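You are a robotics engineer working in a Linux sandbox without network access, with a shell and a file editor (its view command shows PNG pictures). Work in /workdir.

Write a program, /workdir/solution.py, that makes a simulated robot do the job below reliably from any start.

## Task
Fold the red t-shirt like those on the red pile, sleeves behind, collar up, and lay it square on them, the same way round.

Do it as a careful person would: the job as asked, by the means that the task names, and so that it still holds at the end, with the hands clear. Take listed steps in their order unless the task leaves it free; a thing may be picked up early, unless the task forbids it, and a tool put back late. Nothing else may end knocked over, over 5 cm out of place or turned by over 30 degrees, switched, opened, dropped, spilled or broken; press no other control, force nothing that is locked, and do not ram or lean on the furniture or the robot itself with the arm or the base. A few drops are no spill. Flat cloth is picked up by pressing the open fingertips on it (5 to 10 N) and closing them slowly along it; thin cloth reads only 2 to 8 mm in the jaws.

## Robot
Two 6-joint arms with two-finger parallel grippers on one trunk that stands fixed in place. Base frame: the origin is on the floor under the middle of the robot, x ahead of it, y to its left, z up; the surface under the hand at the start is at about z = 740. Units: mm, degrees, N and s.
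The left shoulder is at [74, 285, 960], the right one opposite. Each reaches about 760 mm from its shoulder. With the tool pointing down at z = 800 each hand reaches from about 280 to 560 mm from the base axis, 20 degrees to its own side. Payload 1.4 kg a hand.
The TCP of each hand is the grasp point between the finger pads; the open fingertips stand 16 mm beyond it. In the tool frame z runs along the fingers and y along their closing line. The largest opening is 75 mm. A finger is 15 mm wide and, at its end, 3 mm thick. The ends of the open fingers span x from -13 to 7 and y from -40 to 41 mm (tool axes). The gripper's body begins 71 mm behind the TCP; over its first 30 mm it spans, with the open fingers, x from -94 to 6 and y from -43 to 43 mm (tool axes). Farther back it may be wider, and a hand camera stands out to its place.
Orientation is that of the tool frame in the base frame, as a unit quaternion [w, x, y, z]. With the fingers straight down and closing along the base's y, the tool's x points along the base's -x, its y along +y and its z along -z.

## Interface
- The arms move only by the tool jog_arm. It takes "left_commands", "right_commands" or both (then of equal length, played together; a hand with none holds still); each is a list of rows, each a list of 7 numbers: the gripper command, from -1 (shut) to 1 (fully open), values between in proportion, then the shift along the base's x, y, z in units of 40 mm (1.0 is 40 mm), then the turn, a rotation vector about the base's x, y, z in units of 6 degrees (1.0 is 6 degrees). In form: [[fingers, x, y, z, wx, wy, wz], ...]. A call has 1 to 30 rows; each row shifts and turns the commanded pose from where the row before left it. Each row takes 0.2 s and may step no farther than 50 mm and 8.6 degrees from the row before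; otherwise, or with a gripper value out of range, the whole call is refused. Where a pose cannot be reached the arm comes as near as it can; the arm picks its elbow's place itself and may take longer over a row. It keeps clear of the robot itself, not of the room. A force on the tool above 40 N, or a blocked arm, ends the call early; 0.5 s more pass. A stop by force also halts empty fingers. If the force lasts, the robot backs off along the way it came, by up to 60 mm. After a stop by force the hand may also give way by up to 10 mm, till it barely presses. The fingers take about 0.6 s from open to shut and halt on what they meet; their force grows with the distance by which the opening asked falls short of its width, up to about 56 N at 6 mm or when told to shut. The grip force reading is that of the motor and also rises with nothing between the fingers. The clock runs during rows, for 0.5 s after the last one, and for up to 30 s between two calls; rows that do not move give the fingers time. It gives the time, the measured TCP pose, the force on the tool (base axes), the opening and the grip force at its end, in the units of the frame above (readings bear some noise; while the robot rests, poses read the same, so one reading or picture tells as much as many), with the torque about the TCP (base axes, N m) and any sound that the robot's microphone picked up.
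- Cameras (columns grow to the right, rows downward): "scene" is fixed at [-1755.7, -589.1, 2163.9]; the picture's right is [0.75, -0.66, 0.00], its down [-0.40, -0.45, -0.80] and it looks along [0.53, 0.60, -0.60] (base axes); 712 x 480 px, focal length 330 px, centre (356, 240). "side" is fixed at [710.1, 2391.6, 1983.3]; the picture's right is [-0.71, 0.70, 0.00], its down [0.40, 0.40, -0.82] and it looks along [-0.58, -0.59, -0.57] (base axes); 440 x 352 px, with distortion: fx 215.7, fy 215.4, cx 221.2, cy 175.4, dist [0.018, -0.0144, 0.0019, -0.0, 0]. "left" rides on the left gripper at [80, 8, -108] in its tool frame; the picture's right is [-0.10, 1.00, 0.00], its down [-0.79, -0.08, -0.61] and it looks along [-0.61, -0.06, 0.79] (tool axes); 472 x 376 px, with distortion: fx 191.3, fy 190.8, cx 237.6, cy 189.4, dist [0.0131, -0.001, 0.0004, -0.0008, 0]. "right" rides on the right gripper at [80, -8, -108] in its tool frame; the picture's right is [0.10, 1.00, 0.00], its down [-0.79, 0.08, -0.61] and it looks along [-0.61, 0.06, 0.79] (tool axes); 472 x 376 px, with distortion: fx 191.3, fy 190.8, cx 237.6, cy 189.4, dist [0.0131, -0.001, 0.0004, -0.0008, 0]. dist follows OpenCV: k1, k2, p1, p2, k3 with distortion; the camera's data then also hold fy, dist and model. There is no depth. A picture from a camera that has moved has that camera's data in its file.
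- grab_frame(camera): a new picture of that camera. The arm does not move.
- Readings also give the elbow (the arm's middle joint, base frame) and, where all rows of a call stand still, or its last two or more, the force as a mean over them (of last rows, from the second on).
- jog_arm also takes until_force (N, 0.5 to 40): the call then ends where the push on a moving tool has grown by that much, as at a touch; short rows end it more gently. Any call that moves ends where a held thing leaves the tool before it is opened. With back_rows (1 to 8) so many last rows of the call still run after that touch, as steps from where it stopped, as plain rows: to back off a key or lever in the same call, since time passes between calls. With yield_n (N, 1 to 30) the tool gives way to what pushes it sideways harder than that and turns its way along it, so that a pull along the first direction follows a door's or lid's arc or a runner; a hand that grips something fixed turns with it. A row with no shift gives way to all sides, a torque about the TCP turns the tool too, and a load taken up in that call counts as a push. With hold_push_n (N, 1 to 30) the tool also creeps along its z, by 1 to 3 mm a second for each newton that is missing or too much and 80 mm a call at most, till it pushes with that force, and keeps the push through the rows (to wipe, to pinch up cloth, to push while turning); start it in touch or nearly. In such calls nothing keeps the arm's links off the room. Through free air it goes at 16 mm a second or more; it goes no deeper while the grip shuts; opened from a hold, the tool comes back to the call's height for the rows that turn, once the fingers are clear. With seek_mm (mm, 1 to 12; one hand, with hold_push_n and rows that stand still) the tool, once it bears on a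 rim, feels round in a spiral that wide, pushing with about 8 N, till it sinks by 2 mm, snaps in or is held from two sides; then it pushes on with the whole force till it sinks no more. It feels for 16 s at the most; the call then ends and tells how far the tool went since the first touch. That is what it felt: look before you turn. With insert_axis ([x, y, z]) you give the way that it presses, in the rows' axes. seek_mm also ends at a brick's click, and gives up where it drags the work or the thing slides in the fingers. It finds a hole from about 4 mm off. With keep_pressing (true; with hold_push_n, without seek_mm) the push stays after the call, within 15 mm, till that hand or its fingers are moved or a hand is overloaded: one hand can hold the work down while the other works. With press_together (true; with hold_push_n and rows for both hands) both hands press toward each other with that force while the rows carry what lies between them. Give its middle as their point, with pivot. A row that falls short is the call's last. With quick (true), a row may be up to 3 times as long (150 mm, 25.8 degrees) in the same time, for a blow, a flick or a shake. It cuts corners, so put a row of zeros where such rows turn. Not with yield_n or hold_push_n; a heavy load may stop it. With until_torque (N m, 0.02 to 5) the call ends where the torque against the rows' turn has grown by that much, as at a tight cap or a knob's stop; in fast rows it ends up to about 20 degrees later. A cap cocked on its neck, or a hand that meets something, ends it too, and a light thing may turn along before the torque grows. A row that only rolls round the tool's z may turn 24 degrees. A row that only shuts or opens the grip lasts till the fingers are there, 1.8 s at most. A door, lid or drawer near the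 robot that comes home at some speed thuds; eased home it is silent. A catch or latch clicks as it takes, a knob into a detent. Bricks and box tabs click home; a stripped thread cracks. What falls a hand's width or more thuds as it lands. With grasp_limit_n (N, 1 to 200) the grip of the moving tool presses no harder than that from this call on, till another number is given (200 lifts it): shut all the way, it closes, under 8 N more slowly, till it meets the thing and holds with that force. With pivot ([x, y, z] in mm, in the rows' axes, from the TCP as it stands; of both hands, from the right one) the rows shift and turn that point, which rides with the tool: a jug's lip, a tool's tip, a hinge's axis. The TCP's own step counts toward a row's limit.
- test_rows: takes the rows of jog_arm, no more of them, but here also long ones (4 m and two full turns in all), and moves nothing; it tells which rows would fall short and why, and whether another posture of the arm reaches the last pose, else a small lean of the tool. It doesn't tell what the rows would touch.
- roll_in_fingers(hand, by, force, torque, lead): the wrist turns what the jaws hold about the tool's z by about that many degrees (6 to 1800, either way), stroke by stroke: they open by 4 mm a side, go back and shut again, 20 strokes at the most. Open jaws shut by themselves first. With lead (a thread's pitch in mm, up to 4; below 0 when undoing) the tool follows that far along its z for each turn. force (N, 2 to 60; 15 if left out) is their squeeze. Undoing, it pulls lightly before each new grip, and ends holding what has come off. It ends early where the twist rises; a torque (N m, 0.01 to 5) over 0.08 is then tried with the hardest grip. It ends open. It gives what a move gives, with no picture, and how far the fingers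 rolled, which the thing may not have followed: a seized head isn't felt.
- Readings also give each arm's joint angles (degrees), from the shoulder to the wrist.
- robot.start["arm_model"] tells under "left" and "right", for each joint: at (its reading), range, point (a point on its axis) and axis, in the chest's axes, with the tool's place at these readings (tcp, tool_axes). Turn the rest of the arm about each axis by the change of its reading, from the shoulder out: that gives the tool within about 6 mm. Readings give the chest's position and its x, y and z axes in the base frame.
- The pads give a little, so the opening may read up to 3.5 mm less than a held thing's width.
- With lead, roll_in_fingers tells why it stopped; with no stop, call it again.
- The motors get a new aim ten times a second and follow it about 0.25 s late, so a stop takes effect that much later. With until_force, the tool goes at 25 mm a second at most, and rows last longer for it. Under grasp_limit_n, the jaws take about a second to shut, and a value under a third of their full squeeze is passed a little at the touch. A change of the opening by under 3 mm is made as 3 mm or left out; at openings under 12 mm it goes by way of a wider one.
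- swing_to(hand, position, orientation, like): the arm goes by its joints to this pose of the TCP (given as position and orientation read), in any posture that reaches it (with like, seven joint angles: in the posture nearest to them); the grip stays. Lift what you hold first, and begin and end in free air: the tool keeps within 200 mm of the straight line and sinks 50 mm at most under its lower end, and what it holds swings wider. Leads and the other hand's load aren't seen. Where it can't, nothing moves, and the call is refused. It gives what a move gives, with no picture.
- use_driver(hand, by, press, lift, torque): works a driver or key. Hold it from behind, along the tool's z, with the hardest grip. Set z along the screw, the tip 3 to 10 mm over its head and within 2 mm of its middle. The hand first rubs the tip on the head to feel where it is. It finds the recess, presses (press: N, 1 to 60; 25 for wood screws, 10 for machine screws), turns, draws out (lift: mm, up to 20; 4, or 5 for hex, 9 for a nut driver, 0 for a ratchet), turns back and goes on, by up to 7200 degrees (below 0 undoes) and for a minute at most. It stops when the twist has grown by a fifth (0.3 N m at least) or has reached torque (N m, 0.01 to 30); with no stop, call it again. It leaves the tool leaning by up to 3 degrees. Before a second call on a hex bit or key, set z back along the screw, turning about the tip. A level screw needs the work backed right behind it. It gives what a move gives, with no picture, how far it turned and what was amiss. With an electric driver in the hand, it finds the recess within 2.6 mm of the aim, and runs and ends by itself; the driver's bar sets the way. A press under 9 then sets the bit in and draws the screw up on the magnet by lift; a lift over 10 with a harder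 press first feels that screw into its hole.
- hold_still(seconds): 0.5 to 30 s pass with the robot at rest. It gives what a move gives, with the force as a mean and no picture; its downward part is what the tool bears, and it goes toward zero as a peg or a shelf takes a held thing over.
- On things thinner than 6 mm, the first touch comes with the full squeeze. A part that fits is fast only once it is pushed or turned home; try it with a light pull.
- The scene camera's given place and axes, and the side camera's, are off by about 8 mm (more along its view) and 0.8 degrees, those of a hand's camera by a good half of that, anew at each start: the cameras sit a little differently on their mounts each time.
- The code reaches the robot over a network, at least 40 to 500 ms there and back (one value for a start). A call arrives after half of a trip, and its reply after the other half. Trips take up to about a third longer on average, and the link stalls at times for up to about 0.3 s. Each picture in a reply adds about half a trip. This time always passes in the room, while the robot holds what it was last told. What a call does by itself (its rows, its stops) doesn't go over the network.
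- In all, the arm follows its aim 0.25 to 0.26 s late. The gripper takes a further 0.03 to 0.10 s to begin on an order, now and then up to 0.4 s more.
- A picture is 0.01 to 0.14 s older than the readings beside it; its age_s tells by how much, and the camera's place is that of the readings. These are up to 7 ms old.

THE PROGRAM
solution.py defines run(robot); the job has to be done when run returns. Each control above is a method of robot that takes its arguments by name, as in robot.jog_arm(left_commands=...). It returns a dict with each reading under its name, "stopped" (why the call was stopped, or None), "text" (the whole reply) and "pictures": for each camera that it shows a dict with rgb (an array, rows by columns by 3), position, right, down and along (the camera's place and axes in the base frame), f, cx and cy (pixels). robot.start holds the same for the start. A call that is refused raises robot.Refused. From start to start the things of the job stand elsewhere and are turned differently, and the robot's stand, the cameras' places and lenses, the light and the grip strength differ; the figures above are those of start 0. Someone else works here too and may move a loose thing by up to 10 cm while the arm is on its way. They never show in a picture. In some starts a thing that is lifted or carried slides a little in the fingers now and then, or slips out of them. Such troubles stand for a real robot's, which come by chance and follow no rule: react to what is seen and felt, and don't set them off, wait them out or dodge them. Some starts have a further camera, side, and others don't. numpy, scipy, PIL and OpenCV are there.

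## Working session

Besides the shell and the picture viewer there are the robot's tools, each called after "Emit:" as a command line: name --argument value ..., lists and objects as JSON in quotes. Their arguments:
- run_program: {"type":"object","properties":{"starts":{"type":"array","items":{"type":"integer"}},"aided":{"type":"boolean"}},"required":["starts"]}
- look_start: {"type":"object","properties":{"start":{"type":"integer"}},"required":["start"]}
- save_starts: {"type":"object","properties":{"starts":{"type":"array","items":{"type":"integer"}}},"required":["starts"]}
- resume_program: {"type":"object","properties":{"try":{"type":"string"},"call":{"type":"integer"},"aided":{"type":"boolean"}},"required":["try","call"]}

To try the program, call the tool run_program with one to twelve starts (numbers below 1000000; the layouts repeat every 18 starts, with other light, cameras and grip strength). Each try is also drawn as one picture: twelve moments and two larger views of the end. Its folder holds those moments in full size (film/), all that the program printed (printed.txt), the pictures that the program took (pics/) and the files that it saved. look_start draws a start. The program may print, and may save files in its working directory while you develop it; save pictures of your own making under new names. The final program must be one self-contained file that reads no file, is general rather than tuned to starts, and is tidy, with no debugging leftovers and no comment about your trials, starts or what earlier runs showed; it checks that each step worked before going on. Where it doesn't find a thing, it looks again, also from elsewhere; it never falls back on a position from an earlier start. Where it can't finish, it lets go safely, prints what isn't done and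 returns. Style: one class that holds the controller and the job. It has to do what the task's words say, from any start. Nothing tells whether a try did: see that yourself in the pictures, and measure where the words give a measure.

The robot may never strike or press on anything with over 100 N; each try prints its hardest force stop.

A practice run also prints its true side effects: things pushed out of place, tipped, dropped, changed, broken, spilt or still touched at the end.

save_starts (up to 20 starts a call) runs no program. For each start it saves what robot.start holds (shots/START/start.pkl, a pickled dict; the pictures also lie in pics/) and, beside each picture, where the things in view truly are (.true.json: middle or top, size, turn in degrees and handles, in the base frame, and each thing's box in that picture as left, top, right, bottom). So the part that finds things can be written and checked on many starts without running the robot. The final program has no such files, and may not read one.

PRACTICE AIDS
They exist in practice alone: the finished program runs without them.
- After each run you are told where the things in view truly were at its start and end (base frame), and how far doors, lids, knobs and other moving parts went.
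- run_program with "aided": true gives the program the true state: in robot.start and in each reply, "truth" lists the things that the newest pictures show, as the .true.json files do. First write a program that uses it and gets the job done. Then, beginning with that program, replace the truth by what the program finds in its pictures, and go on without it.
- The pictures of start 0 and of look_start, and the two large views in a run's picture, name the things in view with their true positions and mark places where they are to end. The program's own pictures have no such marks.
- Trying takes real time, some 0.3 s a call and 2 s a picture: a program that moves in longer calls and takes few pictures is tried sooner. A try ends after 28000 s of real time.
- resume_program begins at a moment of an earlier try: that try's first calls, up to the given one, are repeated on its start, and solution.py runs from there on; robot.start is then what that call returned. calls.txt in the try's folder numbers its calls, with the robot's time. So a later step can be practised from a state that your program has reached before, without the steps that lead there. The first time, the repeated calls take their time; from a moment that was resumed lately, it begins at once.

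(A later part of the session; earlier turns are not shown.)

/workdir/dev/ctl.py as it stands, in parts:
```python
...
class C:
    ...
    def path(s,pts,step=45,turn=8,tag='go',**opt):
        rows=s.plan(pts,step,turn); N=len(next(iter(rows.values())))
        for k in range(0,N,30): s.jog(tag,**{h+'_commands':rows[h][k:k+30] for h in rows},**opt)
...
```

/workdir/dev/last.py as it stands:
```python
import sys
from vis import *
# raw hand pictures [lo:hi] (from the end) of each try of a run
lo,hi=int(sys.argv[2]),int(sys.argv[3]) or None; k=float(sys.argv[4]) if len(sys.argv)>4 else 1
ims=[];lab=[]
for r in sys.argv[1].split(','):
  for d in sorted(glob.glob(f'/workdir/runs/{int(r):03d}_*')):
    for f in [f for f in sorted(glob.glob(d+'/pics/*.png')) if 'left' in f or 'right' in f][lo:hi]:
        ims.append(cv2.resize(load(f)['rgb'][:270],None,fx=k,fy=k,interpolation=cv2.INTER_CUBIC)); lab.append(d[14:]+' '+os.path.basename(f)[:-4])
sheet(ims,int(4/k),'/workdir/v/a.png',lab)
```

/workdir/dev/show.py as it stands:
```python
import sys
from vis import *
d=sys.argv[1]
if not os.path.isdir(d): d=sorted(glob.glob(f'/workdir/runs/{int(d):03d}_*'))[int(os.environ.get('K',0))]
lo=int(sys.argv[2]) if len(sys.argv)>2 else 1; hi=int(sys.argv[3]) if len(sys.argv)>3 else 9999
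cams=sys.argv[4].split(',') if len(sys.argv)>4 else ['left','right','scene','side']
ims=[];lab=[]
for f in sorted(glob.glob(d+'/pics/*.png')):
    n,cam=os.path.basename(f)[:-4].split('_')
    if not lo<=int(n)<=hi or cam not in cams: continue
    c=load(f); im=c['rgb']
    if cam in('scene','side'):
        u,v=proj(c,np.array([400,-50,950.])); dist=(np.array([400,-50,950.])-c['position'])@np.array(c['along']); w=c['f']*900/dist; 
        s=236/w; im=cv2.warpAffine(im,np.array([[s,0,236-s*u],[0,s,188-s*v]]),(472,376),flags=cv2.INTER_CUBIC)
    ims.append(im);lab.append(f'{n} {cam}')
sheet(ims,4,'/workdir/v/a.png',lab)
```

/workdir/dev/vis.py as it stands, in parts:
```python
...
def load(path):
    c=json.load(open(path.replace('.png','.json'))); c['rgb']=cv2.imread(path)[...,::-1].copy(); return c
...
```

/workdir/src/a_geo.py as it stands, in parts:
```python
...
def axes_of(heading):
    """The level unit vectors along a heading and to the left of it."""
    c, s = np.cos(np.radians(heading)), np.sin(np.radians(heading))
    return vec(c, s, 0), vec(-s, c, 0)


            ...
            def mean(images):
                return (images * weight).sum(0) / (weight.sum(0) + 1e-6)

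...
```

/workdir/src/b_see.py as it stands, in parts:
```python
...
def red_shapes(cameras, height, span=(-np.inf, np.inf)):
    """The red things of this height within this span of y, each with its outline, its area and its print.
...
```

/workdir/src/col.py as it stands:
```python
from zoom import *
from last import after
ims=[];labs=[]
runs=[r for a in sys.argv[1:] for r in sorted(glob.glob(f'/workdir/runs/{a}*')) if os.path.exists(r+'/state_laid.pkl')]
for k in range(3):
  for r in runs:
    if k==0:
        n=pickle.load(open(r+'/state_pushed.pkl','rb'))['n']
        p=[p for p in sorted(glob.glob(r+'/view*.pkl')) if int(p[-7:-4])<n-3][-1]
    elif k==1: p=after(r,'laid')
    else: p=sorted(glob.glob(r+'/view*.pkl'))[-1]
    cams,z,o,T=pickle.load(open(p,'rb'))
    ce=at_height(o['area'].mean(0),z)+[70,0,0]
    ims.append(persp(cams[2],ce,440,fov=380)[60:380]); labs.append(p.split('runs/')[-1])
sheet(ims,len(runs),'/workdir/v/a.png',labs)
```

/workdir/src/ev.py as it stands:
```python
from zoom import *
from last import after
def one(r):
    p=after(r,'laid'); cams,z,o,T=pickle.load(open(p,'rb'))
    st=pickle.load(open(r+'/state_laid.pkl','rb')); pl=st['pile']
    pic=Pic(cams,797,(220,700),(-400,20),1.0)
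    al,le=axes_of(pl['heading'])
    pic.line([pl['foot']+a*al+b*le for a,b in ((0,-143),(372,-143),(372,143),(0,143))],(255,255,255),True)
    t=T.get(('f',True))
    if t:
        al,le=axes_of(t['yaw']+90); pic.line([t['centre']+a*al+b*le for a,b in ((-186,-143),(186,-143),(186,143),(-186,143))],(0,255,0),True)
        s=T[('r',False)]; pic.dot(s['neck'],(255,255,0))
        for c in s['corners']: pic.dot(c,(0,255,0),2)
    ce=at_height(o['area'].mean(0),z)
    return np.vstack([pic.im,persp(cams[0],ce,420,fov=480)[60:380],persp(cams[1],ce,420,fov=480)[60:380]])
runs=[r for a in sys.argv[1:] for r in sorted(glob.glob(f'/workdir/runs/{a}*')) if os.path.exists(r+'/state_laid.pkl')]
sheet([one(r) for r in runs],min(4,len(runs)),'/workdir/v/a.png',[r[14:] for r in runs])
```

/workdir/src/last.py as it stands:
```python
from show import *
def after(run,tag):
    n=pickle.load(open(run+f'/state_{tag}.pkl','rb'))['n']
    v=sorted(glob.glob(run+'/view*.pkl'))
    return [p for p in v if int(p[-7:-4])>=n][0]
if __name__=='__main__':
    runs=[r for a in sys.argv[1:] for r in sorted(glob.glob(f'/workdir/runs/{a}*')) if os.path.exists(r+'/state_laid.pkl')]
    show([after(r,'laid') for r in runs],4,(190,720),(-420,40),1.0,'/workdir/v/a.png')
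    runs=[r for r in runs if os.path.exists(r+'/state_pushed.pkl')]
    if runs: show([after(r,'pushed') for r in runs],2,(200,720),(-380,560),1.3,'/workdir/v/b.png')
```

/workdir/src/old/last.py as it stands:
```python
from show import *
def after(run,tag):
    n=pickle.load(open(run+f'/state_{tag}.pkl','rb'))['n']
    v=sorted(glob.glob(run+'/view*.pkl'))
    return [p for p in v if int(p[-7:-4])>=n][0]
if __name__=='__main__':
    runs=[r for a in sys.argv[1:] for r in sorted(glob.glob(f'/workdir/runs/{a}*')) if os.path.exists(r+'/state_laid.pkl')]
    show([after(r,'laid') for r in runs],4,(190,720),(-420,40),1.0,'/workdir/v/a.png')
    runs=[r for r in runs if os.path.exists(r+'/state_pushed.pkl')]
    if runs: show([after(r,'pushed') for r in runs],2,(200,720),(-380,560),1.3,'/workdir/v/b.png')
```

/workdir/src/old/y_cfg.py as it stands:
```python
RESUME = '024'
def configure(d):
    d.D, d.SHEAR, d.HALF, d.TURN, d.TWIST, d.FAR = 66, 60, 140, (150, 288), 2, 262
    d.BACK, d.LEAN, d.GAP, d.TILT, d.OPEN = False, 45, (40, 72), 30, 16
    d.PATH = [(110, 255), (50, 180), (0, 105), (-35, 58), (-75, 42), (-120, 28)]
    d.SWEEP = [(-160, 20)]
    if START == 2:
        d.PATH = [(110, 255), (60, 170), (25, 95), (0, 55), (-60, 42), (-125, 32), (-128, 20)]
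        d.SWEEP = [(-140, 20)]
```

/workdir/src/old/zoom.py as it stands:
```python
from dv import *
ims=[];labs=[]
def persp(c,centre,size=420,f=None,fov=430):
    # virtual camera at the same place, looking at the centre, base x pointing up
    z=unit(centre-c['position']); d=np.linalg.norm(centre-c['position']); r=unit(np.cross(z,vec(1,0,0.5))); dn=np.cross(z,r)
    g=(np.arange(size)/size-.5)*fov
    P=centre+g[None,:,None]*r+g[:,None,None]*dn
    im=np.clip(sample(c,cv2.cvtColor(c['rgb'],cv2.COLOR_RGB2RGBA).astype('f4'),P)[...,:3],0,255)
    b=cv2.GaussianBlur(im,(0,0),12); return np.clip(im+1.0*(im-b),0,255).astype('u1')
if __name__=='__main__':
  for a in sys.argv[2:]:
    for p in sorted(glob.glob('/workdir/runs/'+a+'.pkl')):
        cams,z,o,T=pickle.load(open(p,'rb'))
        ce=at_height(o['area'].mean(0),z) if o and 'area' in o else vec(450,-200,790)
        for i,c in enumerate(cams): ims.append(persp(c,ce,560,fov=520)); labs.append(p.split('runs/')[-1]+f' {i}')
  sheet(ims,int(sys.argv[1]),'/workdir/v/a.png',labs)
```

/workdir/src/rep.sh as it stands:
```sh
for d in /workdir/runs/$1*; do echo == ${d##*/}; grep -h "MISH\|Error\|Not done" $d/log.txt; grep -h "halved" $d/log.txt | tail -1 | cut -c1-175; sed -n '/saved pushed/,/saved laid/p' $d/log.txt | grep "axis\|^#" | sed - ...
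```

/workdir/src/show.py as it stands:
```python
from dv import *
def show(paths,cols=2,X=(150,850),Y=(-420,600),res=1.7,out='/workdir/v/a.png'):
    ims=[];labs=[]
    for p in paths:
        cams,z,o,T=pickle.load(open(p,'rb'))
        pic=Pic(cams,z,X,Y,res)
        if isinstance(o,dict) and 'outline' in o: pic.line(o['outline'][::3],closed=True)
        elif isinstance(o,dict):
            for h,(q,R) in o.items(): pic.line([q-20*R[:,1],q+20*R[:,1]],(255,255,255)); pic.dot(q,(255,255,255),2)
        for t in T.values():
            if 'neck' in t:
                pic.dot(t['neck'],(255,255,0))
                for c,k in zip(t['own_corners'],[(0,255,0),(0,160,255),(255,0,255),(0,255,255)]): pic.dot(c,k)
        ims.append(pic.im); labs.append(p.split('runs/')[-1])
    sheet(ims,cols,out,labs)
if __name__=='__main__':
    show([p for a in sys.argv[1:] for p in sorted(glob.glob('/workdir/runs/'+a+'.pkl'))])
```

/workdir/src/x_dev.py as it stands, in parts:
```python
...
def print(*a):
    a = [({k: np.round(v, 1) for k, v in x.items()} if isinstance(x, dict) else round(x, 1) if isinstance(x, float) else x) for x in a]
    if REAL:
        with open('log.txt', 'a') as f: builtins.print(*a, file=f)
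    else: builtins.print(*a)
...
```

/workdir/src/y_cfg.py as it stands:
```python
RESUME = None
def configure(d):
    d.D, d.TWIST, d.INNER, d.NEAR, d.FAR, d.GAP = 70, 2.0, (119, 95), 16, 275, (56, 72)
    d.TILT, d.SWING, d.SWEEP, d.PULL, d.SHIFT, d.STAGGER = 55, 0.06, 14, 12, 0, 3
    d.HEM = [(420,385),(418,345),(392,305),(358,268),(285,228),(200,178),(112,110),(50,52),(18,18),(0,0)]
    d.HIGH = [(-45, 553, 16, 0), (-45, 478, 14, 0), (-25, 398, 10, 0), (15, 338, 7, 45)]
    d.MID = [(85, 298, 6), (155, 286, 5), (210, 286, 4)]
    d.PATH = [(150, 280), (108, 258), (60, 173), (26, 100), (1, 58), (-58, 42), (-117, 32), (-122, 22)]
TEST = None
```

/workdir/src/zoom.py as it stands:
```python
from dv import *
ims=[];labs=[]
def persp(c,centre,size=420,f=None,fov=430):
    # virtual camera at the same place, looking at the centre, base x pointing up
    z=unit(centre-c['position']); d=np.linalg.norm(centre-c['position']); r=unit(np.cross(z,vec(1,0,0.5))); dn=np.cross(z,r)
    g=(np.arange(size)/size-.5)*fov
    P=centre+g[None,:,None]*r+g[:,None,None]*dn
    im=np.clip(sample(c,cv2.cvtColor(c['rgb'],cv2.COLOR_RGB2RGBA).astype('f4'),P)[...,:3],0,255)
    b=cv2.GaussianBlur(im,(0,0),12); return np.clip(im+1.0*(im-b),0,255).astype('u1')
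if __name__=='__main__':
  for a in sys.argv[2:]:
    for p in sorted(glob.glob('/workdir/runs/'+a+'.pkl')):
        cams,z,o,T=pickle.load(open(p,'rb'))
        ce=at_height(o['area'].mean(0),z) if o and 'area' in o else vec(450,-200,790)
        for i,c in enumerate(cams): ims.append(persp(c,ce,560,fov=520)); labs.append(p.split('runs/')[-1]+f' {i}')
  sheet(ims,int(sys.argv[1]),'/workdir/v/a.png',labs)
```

View /workdir/v/a.png

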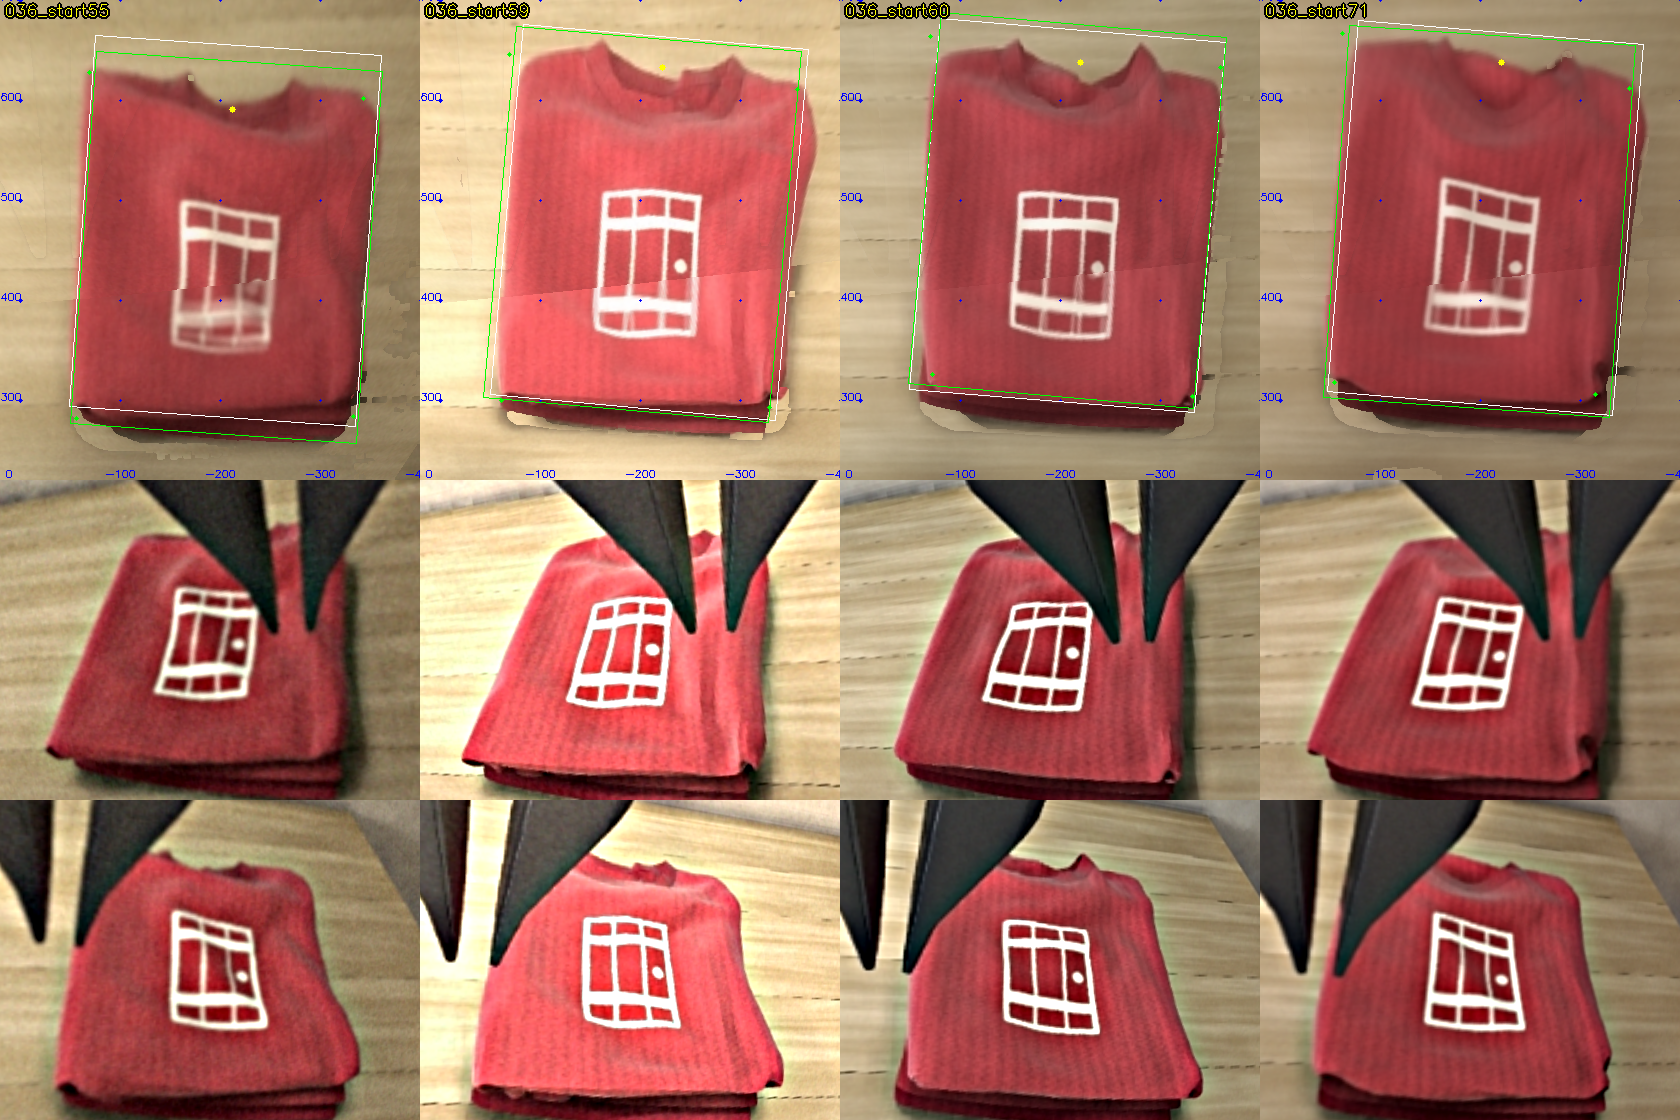

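```bash
cd /workdir/src; cat > prof.py <<'E'
from dv import *
from last import after
def profile(o,pl):
    ax=np.array(axes_of(pl['heading']))[:,:2].T; u,v=((o['outline']-pl['foot'][:2])@ax).T
    L=[v[(abs(u-a)<8)&(v>0)].max() if ((abs(u-a)<8)&(v>0)).any() else 0 for a in (25,80,140,200,260,300)]
    R=[v[(abs(u-a)<8)&(v<0)].min() if ((abs(u-a)<8)&(v<0)).any() else 0 for a in (25,80,140,200,260,300)]
    F=[u[abs(v-a)<12].max() for a in (115,70,0,-70,-115)]
    pr=(o['print']-pl['foot'][:2])@ax
    return np.r_[L,R,F,pr.mean(0),max(L)-min(R)]
fmt=lambda r:' '.join(f'{x:4.0f}'+(' |' if i in(5,11,16) else '') for i,x in enumerate(r))
if __name__=='__main__':
  for a in sys.argv[1:]:
    A=[];P=[]
    for r in sorted(glob.glob(f'/workdir/runs/{a}*')):
        if not os.path.exists(r+'/state_laid.pkl'): continue
        pl=pickle.load(open(r+'/state_laid.pkl','rb'))['pile']
        cams,z,o,T=pickle.load(open(after(r,'laid'),'rb'))
        o=min(red_shapes(cams,800),key=lambda s:abs(s['area'][:,1].mean()+200))
        A.append(profile(o,pl)); P.append(profile(pl['shape'],pl)); print(r[14:],fmt(A[-1]))
    print('mean       ',fmt(np.mean(A,0))); print('pile       ',fmt(np.median(P,0)))
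E
python3 prof.py 034 035 036
```

```text
034_start44  130  137  137  138  140  139 | -159 -157 -154 -152 -153 -153 |  346  342  329  341  334 |  142  -12  299
034_start48  136  140  137  139  138  136 | -147 -146 -144 -142 -146 -144 |  339  352  336  340  328 |  142   -3  288
034_start49  138  143  141  142  141  138 | -150 -152 -149 -146 -146 -142 |  358  357  333  333  330 |  145    2  294
034_start50  134  138  137  138  138  137 | -153 -152 -146 -144 -144 -139 |  344  355  320  329  325 |  140    0  290
mean         134  139  138  139  139  137 | -152 -152 -148 -146 -147 -144 |  347  351  329  336  329 |  142   -3  293
pile         194  199  204  209  136  135 | -136 -135 -135 -136 -136 -137 |  326  342  333  343  329 |  115    0  345
035_start51  143  157  153  151  147  145 | -134 -133 -132 -127 -133 -124 |  333  344  315  342  319 |  131    5  290
035_start54  143  150  152  151  149  146 | -134 -135 -138 -136 -139 -131 |  337  339  322  338  322 |  134   -0  291
035_start63  135  138  142  142  141  141 | -136 -139 -140 -138 -142 -136 |  336  337  321  337  328 |  146   -8  284
035_start65  149  151  153  153  152  151 | -134 -131 -132 -134 -137 -131 |  342  348  327  323  320 |  132    4  290
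mean         142  149  150  149  147  146 | -134 -135 -136 -134 -138 -131 |  337  342  321  335  322 |  136    0  289
pile         221  226  232  238  137  137 | -134 -133 -132 -134 -133 -133 |  323  339  329  341  326 |  112   -0  372
036_start55  141  144  143  144  147  145 | -139 -143 -137 -139 -144 -143 |  330  326  308  331  327 |  141   -2  291
036_start59  132  136  136  138  139  138 | -145 -146 -141 -147 -155 -151 |  341  353  327  345  331 |  144   -1  294
036_start60  130  134  137  140  143  141 | -144 -140 -143 -142 -146 -139 |  335  344  321  351  330 |  137    2  289
036_start71  141  148  147  147  146  143 | -135 -139 -142 -142 -148 -147 |  345  349  341  345  335 |  141    1  296
mean         136  140  141  142  144  142 | -141 -142 -141 -143 -148 -145 |  338  343  325  343  331 |  141   -0  292
pile         204  209  214  219  136  135 | -135 -134 -133 -135 -135 -135 |  323  339  330  340  326 |  111   -0  355
```

```bash
cd /workdir/src; cat > t10.py <<'E'
from dv import *
rows=[]
for r in sorted(glob.glob('/workdir/runs/0[23]*')):
    if not os.path.exists(r+'/state_laid.pkl'): continue
    for p in sorted(glob.glob(r+'/view*.pkl'))[-1:]:
        c,z,o,T=pickle.load(open(p,'rb'))
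        if z<780: continue
        pl,t=T.get(('f',True)),T.get(('r',False)); lo=T.get(('f',False))
        al,le=axes_of(pl['yaw']+90); f=lambda q:[round((np.array(q)-pl['centre'])@al),round((np.array(q)-pl['centre'])@le),int(q[2])]
        print(r[14:],'neck',f(t['neck']),*[f(c) for c in t['corners']],pl['foot_top_z'],lo['foot_top_z'],pl['size'])
E
python3 t10.py; cat /workdir/shots/19/pics/*right.true.json | head -c 1500
```

```text
022_start0 neck [140, 48, 798] [56, -143, 788] [142, 88, 796] [-259, 177, 750] [-237, -76, 742] [760.0, 779.0] [736.0, 762.0] [286.0, 372.0, 20.0]
022_start10 neck [92, 20, 801] [-265, -30, 758] [65, -129, 787] [96, 94, 793] [-264, 152, 758] [760.0, 779.0] [736.0, 762.0] [286.0, 372.0, 20.0]
024_start2 neck [141, -3, 781] [124, -127, 783] [121, 145, 789] [-196, 140, 802] [-184, -172, 767] [760.0, 779.0] [736.0, 762.0] [286.0, 372.0, 20.0]
024_start5 neck [109, 42, 781] [81, -120, 798] [113, 121, 792] [-216, 159, 777] [-206, -113, 780] [760.0, 779.0] [736.0, 762.0] [286.0, 372.0, 20.0]
024_start7 neck [147, 9, 781] [106, -160, 787] [136, 140, 786] [-211, 122, 804] [-185, -126, 819] [760.0, 779.0] [736.0, 762.0] [286.0, 372.0, 20.0]
024_start9 neck [146, -61, 786] [-142, -229, 768] [154, -157, 779] [120, 77, 784] [-217, 30, 796] [756.0, 787.0] [736.0, 762.0] [286.0, 372.0, 20.0]
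025_start7 neck [144, 19, 781] [97, -132, 799] [139, 144, 790] [-202, 115, 805] [-186, -108, 802] [760.0, 779.0] [736.0, 762.0] [286.0, 372.0, 20.0]
026_start2 neck [142, 21, 781] [116, -123, 793] [128, 154, 782] [-191, 144, 794] [-186, -143, 794] [760.0, 779.0] [736.0, 762.0] [286.0, 372.0, 20.0]
027_start2 neck [138, 19, 781] [-180, -126, 785] [133, -140, 801] [124, 141, 794] [-215, 121, 794] [760.0, 779.0] [736.0, 762.0] [286.0, 372.0, 20.0]
028_start36 neck [167, 17, 781] [-173, -135, 802] [166, -79, 792] [182, 126, 799] [-188, 73, 791] [760.0, 779.0] [736.0, 762.0] [286.0, 372.0, 20.0]
028_start41 neck [128, 39, 781] [-179, -144, 799] [149, -100, 780] [142, 141, 789] [-202, 131, 791] [760.0, 779.0] [736.0, 762.0] [286.0, 372.0, 20.0]
028_start45 neck [182, -69, 785] [197, -139, 761] [183, 28, 794] [-144, 11, 809] [-175, -172, 766] [756.0, 798.0] [736.0, 762.0] [286.0, 372.0, 20.0]
031_start36 neck [172, 4, 781] [-176, -132, 794] [156, -131, 782] [178, 115, 787] [-170, 73, 785] [760.0, 779.0] [736.0, 762.0] [286.0, 372.0, 20.0]
031_start42 neck [166, 17, 781] [-159, -138, 789] [161, -129, 785] [162, 137, 790] [-183, 129, 800] [760.0, 779.0] [736.0, 762.0] [286.0, 372.0, 20.0]
031_start45 neck [175, 3, 781] [152, -152, 783] [177, 130, 794] [-172, 116, 796] [-170, -130, 797] [760.0, 779.0] [736.0, 762.0] [286.0, 372.0, 20.0]
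031_start47 neck [168, 14, 781] [-165, -143, 803] [167, -120, 786] [149, 144, 785] [-165, 119, 793] [760.0, 779.0] [736.0, 762.0] [286.0, 372.0, 20.0]
032_start36 neck [152, 31, 782] [-184, -123, 792] [146, -129, 783] [150, 168, 780] [-186, 113, 794] [760.0, 779.0] [736.0, 762.0] [286.0, 372.0, 20.0]
032_start46 neck [142, 12, 781] [113, -138, 800] [137, 161, 782] [-177, 130, 800] [-194, -113, 791] [760.0, 779.0] [736.0, 762.0] [286.0, 372.0, 20.0]
032_start47 neck [151, 16, 783] [146, -120, 784] [138, 161, 792] [-205, 125, 792] [-170, -147, 791] [760.0, 779.0] [736.0, 762.0] [286.0, 372.0, 20.0]
033_start37 neck [170, 13, 781] [168, -123, 796] [161, 140, 808] [-195, 114, 784] [-165, -132, 811] [760.0, 779.0] [736.0, 762.0] [286.0, 372.0, 20.0]
033_start40 neck [194, 0, 765] [165, -155, 770] [194, 120, 791] [-155, 105, 793] [-159, -145, 800] [760.0, 779.0] [736.0, 762.0] [286.0, 372.0, 20.0]
033_start52 neck [169, 10, 781] [-169, -150, 797] [169, -116, 784] [127, 150, 773] [-206, 115, 797] [760.0, 779.0] [736.0, 762.0] [286.0, 372.0, 20.0]
033_start53 neck [170, 22, 781] [-165, -141, 800] [152, -136, 784] [162, 134, 797] [-191, 119, 804] [760.0, 779.0] [736.0, 762.0] [286.0, 372.0, 20.0]
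034_start44 neck [149, -25, 798] [-191, -164, 785] [156, -147, 784] [164, 122, 800] [-171, 121, 806] [760.0, 779.0] [736.0, 762.0] [286.0, 372.0, 20.0]
034_start48 neck [138, -13, 781] [-173, -145, 799] [151, -139, 777] [164, 143, 776] [-178, 127, 801] [760.0, 779.0] [736.0, 762.0] [286.0, 372.0, 20.0]
034_start49 neck [121, 6, 783] [-169, -154, 804] [153, -130, 779] [179, 125, 798] [-173, 127, 800] [760.0, 779.0] [736.0, 762.0] [286.0, 372.0, 20.0]
034_start50 neck [157, -8, 781] [-181, -153, 807] [159, -129, 779] [167, 139, 789] [-187, 123, 801] [760.0, 779.0] [736.0, 762.0] [286.0, 372.0, 20.0]
035_start51 neck [157, -5, 781] [-175, -122, 797] [143, -118, 780] [146, 150, 787] [-170, 142, 795] [760.0, 779.0] [736.0, 762.0] [286.0, 372.0, 20.0]
035_start54 neck [141, -2, 781] [-183, -132, 815] [164, -120, 784] [160, 146, 792] [-179, 125, 806] [760.0, 779.0] [736.0, 762.0] [286.0, 372.0, 20.0]
035_start63 neck [155, -13, 782] [-173, -132, 805] [171, -125, 781] [171, 147, 780] [-160, 133, 796] [760.0, 779.0] [736.0, 762.0] [286.0, 372.0, 20.0]
035_start65 neck [149, -7, 781] [-178, -122, 800] [155, -123, 780] [162, 146, 799] [-171, 143, 797] [760.0, 779.0] [736.0, 762.0] [286.0, 372.0, 20.0]
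036_start55 neck [139, -2, 784] [157, -130, 786] [164, 144, 788] [-181, 136, 799] [-161, -142, 793] [760.0, 779.0] [736.0, 762.0] [286.0, 372.0, 20.0]
036_start59 neck [172, -12, 781] [-173, -152, 805] [151, -149, 794] [164, 134, 780] [-188, 123, 794] [760.0, 779.0] [736.0, 762.0] [286.0, 372.0, 20.0]
036_start60 neck [152, -4, 784] [-175, -146, 799] [159, -144, 782] [161, 146, 775] [-174, 119, 799] [760.0, 779.0] [736.0, 762.0] [286.0, 372.0, 20.0]
036_start71 neck [161, -11, 781] [-166, -127, 788] [143, -140, 780] [177, 148, 777] [-171, 133, 807] [760.0, 779.0] [736.0, 762.0] [286.0, 372.0, 20.0]
{"time_s": 0.0, "things": [{"name": "red t-shirt", "centre": [389.0, 81.0, 756.0], "corners": [[284.0, -172.0, 755.0], [540.0, -46.0, 755.0], [345.0, 475.0, 747.0], [296.0, 458.0, 753.0]], "top_z": 799.0, "own_corners": [[336.0, 467.0, 743.0], [519.0, 147.0, 742.0], [535.0, 19.0, 741.0], [475.0, -60.0, 741.0]], "lies_open": 0.32, "neck": [271.0, -129.0, 746.0], "box": [152, 91, 478, 222]}, {"name": "folded red t-shirt", "centre": [426.0, -353.0, 769.0], "size": [286.0, 372.0, 20.0], "yaw": -98.0, "tilt": 0, "foot_top_z": [760.0, 779.0], "box": [-5, 54, 145, 231]}, {"name": "folded red t-shirt", "centre": [431.0, -353.0, 749.0], "size": [286.0, 372.0, 20.0], "yaw": -100.0, "tilt": 0, "foot_top_z": [736.0, 762.0], "box": [-5, 43, 149, 211]}]}
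```

```bash
cd /workdir/src; cat > y_full.py <<'E'
RESUME = None
def configure(d):
    d.D, d.TWIST, d.INNER, d.NEAR, d.FAR, d.GAP = 69, 2.0, (114, 88), 16, 275, (56, 72)
    d.TILT, d.SWING, d.SWEEP, d.PULL, d.SHIFT, d.STAGGER = 55, 0.06, 14, 12, 4, 5
    d.HEM = [(420,385),(418,345),(392,305),(358,268),(285,228),(200,178),(112,110),(50,52),(18,18),(0,0)]
    d.HIGH = [(-55, 547, 16, 0), (-55, 468, 14, 0), (-37, 385, 10, 0), (3, 323, 7, 45)]
    d.MID = [(73, 285, 6), (143, 273, 5), (200, 273, 5)]
    d.PATH = [(140, 267), (100, 245), (54, 163), (22, 94), (0, 56), (-55, 42), (-110, 32), (-115, 22)]
TEST = None
E
cp y_full.py y_cfg.py; sh ../mk; python3 fake.py 2 | sed -n '/pinch_side/,$p'
```

```text
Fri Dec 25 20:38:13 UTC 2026
-- pinch_side 140
[13: arm 184 body 155 table 95 dq 24] [278 330 966] [523 100 827]
   pinch at [533 99 744][-5 39]
   pinch at [274 110 740][0 0]
-- fold_onto_pile 157
== reverse 81
== down 82
[8: arm 510 body 166 table 192 dq 24] [258 330 1016] [254 -301 1046]
-- push 187
   tool z [ 20.  -10.3 -97.4] gap 38.2 from [532.5  -3.4 745.7] reach 0011111
-- push 204
   tool z [ -0.5  -8.7 -99.6] gap 64.0 from [ 483.7 -115.4  741.1] reach 1111111
-- push 221
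   tool z [ -0.3  -8.7 -99.6] gap 64.0 from [ 433.5 -227.9  741.1] reach 1111111
sim 238 cpu 40
```

Emit:
run_program --starts '[61,57,56,58]' --aided true

```text
start 61: the program ran to its end; ended at 315 s after 162 calls; force stops 0; side effects: none; picture: runs/037_start61/film.png
truly, at the start (base frame, mm): red t-shirt middle [462.0, 115.0, 756.0], its own corners (two of the hem, then the upper outer ends) [[461.0, 505.0, 743.0], [600.0, 163.0, 742.0], [599.0, 34.0, 741.0], [529.0, -36.0, 741.0]], the middle of its top edge [317.0, -78.0, 746.0], 33% lying open; folded red t-shirt middle [477.0, -374.0, 769.0], turned -85.0 degrees; folded red t-shirt middle [480.0, -365.0, 749.0], turned -87.0 degrees
truly, at the end (base frame, mm): red t-shirt middle [476.0, -370.0, 792.0], its own corners (two of the hem, then the upper outer ends) [[582.0, -347.0, 782.0], [593.0, -398.0, 781.0], [537.0, -323.0, 789.0], [547.0, -413.0, 788.0]], the middle of its top edge [652.0, -381.0, 782.0], 28% lying open; folded red t-shirt middle [487.0, -367.0, 769.0], turned -85.0 degrees; folded red t-shirt middle [489.0, -361.0, 749.0], turned -86.0 degrees

start 57: the program ran to its end; ended at 296 s after 162 calls; force stops 0; side effects: none; picture: runs/037_start57/film.png
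truly, at the start (base frame, mm): red t-shirt middle [391.0, 7.0, 756.0], its own corners (two of the hem, then the upper outer ends) [[357.0, 395.0, 743.0], [524.0, 67.0, 742.0], [534.0, -62.0, 741.0], [470.0, -138.0, 741.0]], the middle of its top edge [263.0, -197.0, 746.0], 32% lying open
truly, at the end (base frame, mm): red t-shirt middle [480.0, -457.0, 791.0], its own corners (two of the hem, then the upper outer ends) [[582.0, -455.0, 791.0], [607.0, -523.0, 792.0], [543.0, -423.0, 791.0], [566.0, -506.0, 780.0]], the middle of its top edge [666.0, -457.0, 768.0], 29% lying open; folded red t-shirt middle [473.0, -453.0, 769.0], turned -88.0 degrees; folded red t-shirt middle [475.0, -451.0, 749.0], turned -89.0 degrees

start 56: the program ran to its end; ended at 346 s after 190 calls; force stops 0; side effects: none; picture: runs/037_start56/film.png
truly, at the start (base frame, mm): red t-shirt middle [413.0, -25.0, 756.0], its own corners (two of the hem, then the upper outer ends) [[507.0, 354.0, 743.0], [558.0, -12.0, 742.0], [526.0, -137.0, 741.0], [441.0, -188.0, 741.0]], the middle of its top edge [225.0, -177.0, 746.0], 33% lying open; folded red t-shirt middle [370.0, -538.0, 769.0], turned -91.0 degrees; folded red t-shirt middle [375.0, -537.0, 749.0], turned -94.0 degrees
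truly, at the end (base frame, mm): red t-shirt middle [383.0, -544.0, 795.0], its own corners (two of the hem, then the upper outer ends) [[527.0, -478.0, 781.0], [454.0, -521.0, 798.0], [467.0, -518.0, 785.0], [422.0, -540.0, 790.0]], the middle of its top edge [539.0, -562.0, 781.0], 28% lying open; folded red t-shirt middle [384.0, -534.0, 769.0], turned -92.0 degrees; folded red t-shirt middle [387.0, -536.0, 749.0], turned -92.0 degrees

start 58: the program ran to its end; ended at 340 s after 176 calls; force stops 0; side effects: none; picture: runs/037_start58/film.png
truly, at the start (base frame, mm): red t-shirt middle [418.0, -73.0, 756.0], its own corners (two of the hem, then the upper outer ends) [[475.0, 313.0, 743.0], [561.0, -46.0, 742.0], [541.0, -174.0, 741.0], [461.0, -233.0, 741.0]], the middle of its top edge [246.0, -242.0, 746.0], 33% lying open; folded red t-shirt middle [417.0, -497.0, 769.0], turned -99.0 degrees; folded red t-shirt middle [421.0, -495.0, 749.0], turned -102.0 degrees
truly, at the end (base frame, mm): red t-shirt middle [415.0, -492.0, 792.0], its own corners (two of the hem, then the upper outer ends) [[554.0, -491.0, 781.0], [503.0, -532.0, 788.0], [479.0, -460.0, 789.0], [481.0, -554.0, 780.0]], the middle of its top edge [571.0, -525.0, 785.0], 27% lying open; folded red t-shirt middle [428.0, -490.0, 769.0], turned -99.0 degrees; folded red t-shirt middle [430.0, -496.0, 749.0], turned -100.0 degrees
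```

```bash
cd /workdir/src; sh rep.sh 037; python3 prof.py 037; python3 col.py 037; cp ../v/a.png ../v/b.png; python3 ev.py 037
```

```text
== 037_start56
   view121 halved {'heading': -3.7, 'foot': array([281.3, 241.2,   0. ]), 'width': 512.0, 'length': 360.0} [633 221 753][627 409 742] [488 -2 741] [512 -33 741] [546 428 744] 
   collar None axis None weft 0.0 warp 0.0
#127 913s t226.5 r[554 129 751] e[8 8 19] w7.3
#128 937s t228.6 r[553 131 764] e[-3 2 1] w7.1
#133 1155s t247.8 l[362 18 1326] e[7 -2 -11] w3.1 r[613 -70 1331] e[-4 8 -1] w7.1
   LAY down REL NR[-178 -122] FR[145 -116] FL[147 125] NL[-156 135] neck [155 -11] own [141 70] [70 22] [84 25] [39 3] top 833.0
   REL NR[-180 -126] FR[143 -134] FL[147 124] NL[-156 135] neck [156 -16] own [141 70] [70 23] [84 26] [39 3]
   REL NR[-182 -130] FR[142 -141] FL[154 107] NL[-157 129] neck [156 -23] own [141 61] [70 15] [82 19] [38 -5]
== 037_start57
   view106 halved {'heading': -4.3, 'foot': array([284.3, 247.4,   0. ]), 'width': 535.9, 'length': 369.7} [634 192 742][566 458 744] [540 28 742] [472 -13 741] [555 521 741] 
 [631.1 116. ]] axis -7.9 weft -7.5 warp -9.5
#112 751s t196.6 r[544 81 745] e[8 6 17] w4.8
#113 771s t198.7 r[542 81 759] e[-1 0 2] w4.8
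#119 1040s t218.7 l[375 14 1330] e[8 0 -7] w6.7 r[626 -78 1325] e[-3 5 -6] w4.4
   LAY down REL NR[-156 -117] FR[160 -129] FL[196 134] NL[-162 127] neck [185 -11] own [110 -1] [130 -71] [71 33] [92 -50] top 826.0
   REL NR[-164 -121] FR[163 -135] FL[196 134] NL[-162 127] neck [185 -10] own [110 0] [132 -69] [71 33] [92 -50]
   REL NR[-164 -128] FR[165 -143] FL[194 134] NL[-163 121] neck [193 -11] own [109 -6] [131 -75] [71 28] [91 -56]
== 037_start58
   view120 halved {'heading': -2.3, 'foot': array([282.1, 230.7,   0. ]), 'width': 499.8, 'length': 354.3} [644 225 744][613 455 742] [540 -11 742] [496 -27 741] [549 402 751]
 [633.9 162.2]] axis -1.0 weft 0.0 warp -3.0
#126 986s t239.2 r[562 115 747] e[10 7 17] w6.3
#127 1013s t241.2 r[561 119 759] e[-1 4 0] w6.0
#133 1256s t262.4 l[363 11 1319] e[10 -1 -17] w4.5 r[608 -75 1332] e[-10 12 0] w6.0
   LAY down REL NR[-168 -119] FR[141 -111] FL[162 141] NL[-176 125] neck [143 -3] own [124 29] [82 -24] [45 44] [63 -47] top 828.0
   REL NR[-172 -129] FR[151 -104] FL[162 142] NL[-176 125] neck [143 -3] own [124 29] [82 -22] [45 45] [63 -47]
   REL NR[-175 -132] FR[152 -115] FL[165 132] NL[-174 122] neck [147 -12] own [125 19] [81 -30] [46 38] [62 -55]
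== 037_start61
   view107 halved {'heading': -3.3, 'foot': array([280.5, 237.7,   0. ]), 'width': 526.6, 'length': 361.2} [630 197 742][557 486 750] [551 28 752] [503 -37 763] [566 515 755] 
 [625.5 120.4]] axis -7.7 weft -7.0 warp -8.0
#113 980s t215.7 r[541 86 747] e[8 8 18] w7.6
#114 1008s t217.7 r[540 89 761] e[-2 3 2] w7.6
#119 1273s t237.5 l[382 9 1324] e[8 -2 -12] w7.6 r[615 -72 1331] e[-8 10 -1] w7.6
   LAY down REL NR[-166 -120] FR[155 -105] FL[166 134] NL[-170 138] neck [161 -24] own [96 16] [103 -37] [54 44] [56 -47] top 824.0
   REL NR[-173 -135] FR[155 -108] FL[166 135] NL[-171 139] neck [161 -25] own [96 16] [102 -36] [54 44] [55 -46]
   REL NR[-172 -141] FR[166 -104] FL[166 132] NL[-171 134] neck [163 -28] own [96 12] [103 -40] [54 39] [56 -51]
037_start56  139  145  144  139  135  127 | -131 -138 -140 -137 -147 -152 |  317  345  340  339  345 |  143  -11  297
037_start57  131  133  133  134  134  134 | -135 -133 -134 -130 -134 -137 |  348  344  337  351  345 |  158    6  271
037_start58  133  138  137  137  136  135 | -135 -135 -138 -133 -136 -130 |  334  336  310  326  317 |  136    4  276
037_start61  141  142  138  137  137  134 | -138 -134 -132 -132 -135 -131 |  337  342  328  326  324 |  136   -6  280
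mean         136  139  138  137  135  133 | -135 -135 -136 -133 -138 -137 |  334  342  329  336  333 |  143   -2  281
pile         202  206  211  215  136  135 | -135 -134 -134 -135 -135 -135 |  324  339  331  341  326 |  113    0  351
```

View /workdir/v/a.png

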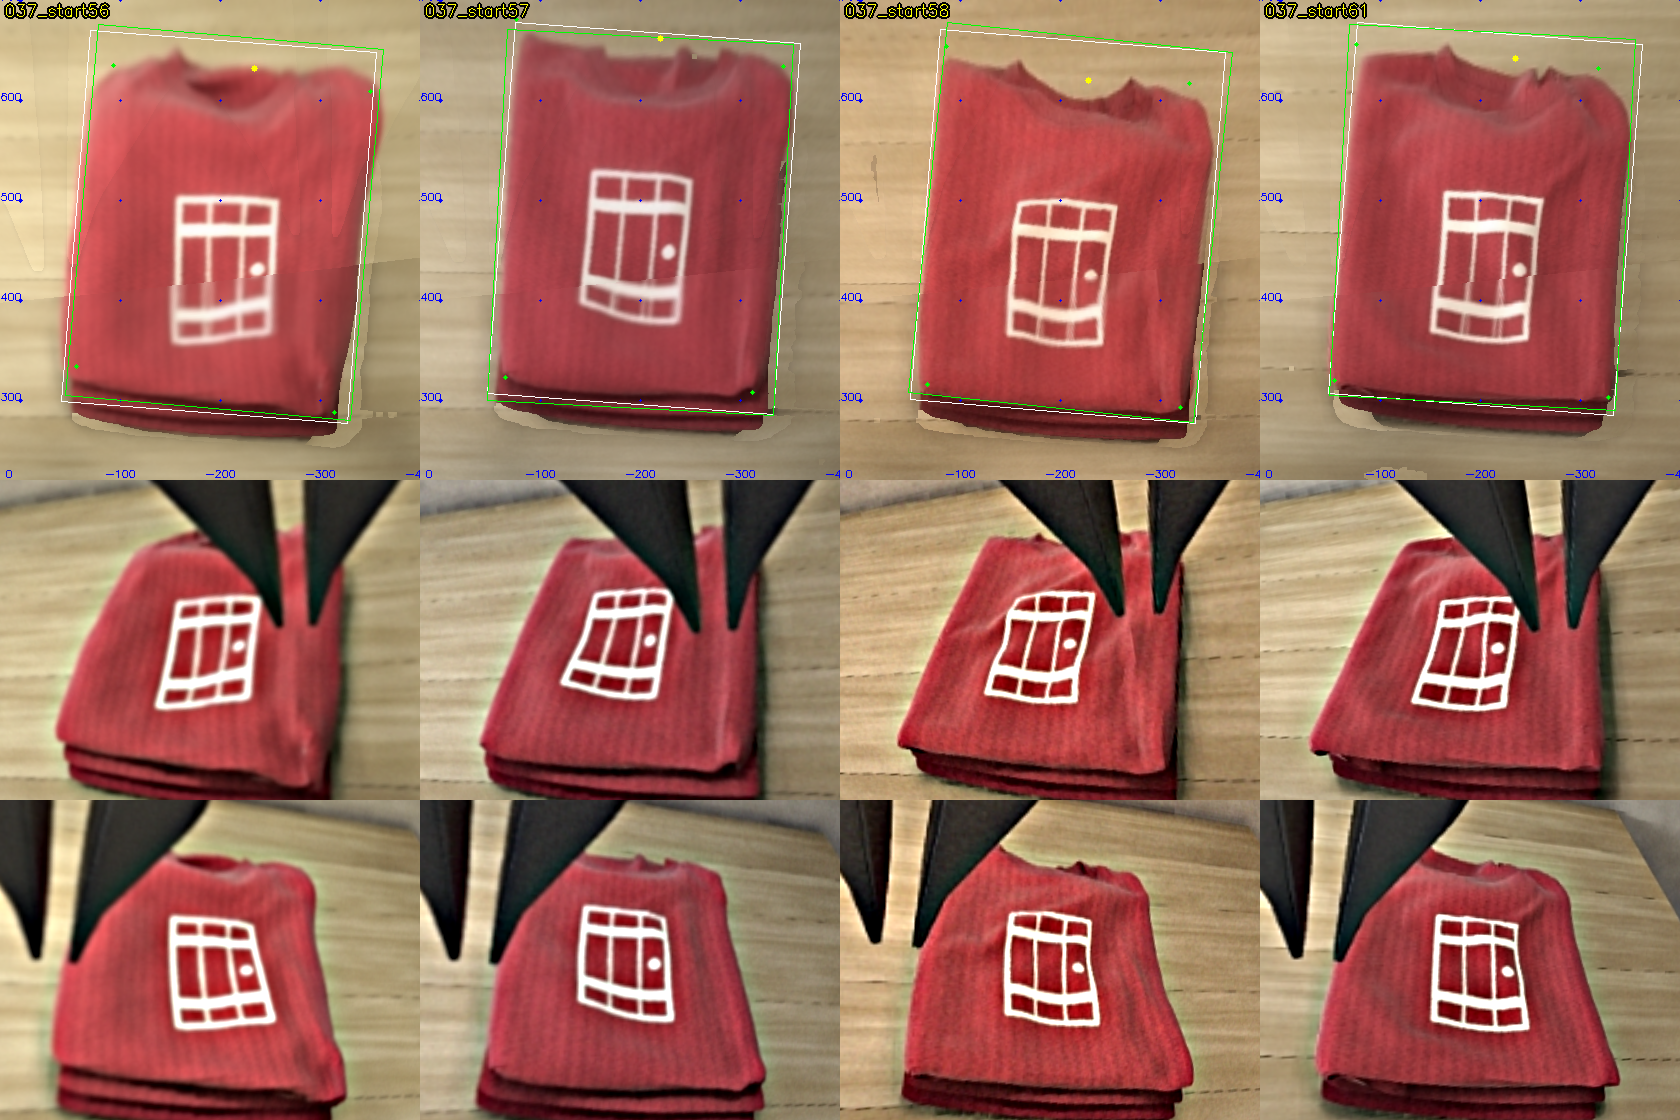

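```bash
cd /workdir/src; cat show.py; ls ../runs/037_start56 | tr '\n' ' '; cat > st.py <<'E'
from show import *
from last import after
runs=[r for a in sys.argv[1:] for r in sorted(glob.glob(f'/workdir/runs/{a}*'))]
show([after(r,t) for t in ('spread','pushed') for r in runs],len(runs),(150,780),(-260,580),1.9 if len(runs)>2 else 1.1,'/workdir/v/a.png')
E
python3 st.py 037
```

```text
from dv import *
def show(paths,cols=2,X=(150,850),Y=(-420,600),res=1.7,out='/workdir/v/a.png'):
    ims=[];labs=[]
    for p in paths:
        cams,z,o,T=pickle.load(open(p,'rb'))
        pic=Pic(cams,z,X,Y,res)
        if isinstance(o,dict) and 'outline' in o: pic.line(o['outline'][::3],closed=True)
        elif isinstance(o,dict):
            for h,(q,R) in o.items(): pic.line([q-20*R[:,1],q+20*R[:,1]],(255,255,255)); pic.dot(q,(255,255,255),2)
        for t in T.values():
            if 'neck' in t:
                pic.dot(t['neck'],(255,255,0))
                for c,k in zip(t['own_corners'],[(0,255,0),(0,160,255),(255,0,255),(0,255,255)]): pic.dot(c,k)
        ims.append(pic.im); labs.append(p.split('runs/')[-1])
    sheet(ims,cols,out,labs)
if __name__=='__main__':
    show([p for a in sys.argv[1:] for p in sorted(glob.glob('/workdir/runs/'+a+'.pkl'))])
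calls.txt film film.png hover021.pkl hover046.pkl hover125.pkl log.txt mark138.pkl pics printed.txt solution.py state_T1.pkl state_laid.pkl state_pushed.pkl state_spread.pkl view000.pkl view043.pkl view065.pkl view072.pkl view086.pkl view100.pkl view114.pkl view121.pkl view148.pkl view162.pkl view176.pkl view190.pkl 
```

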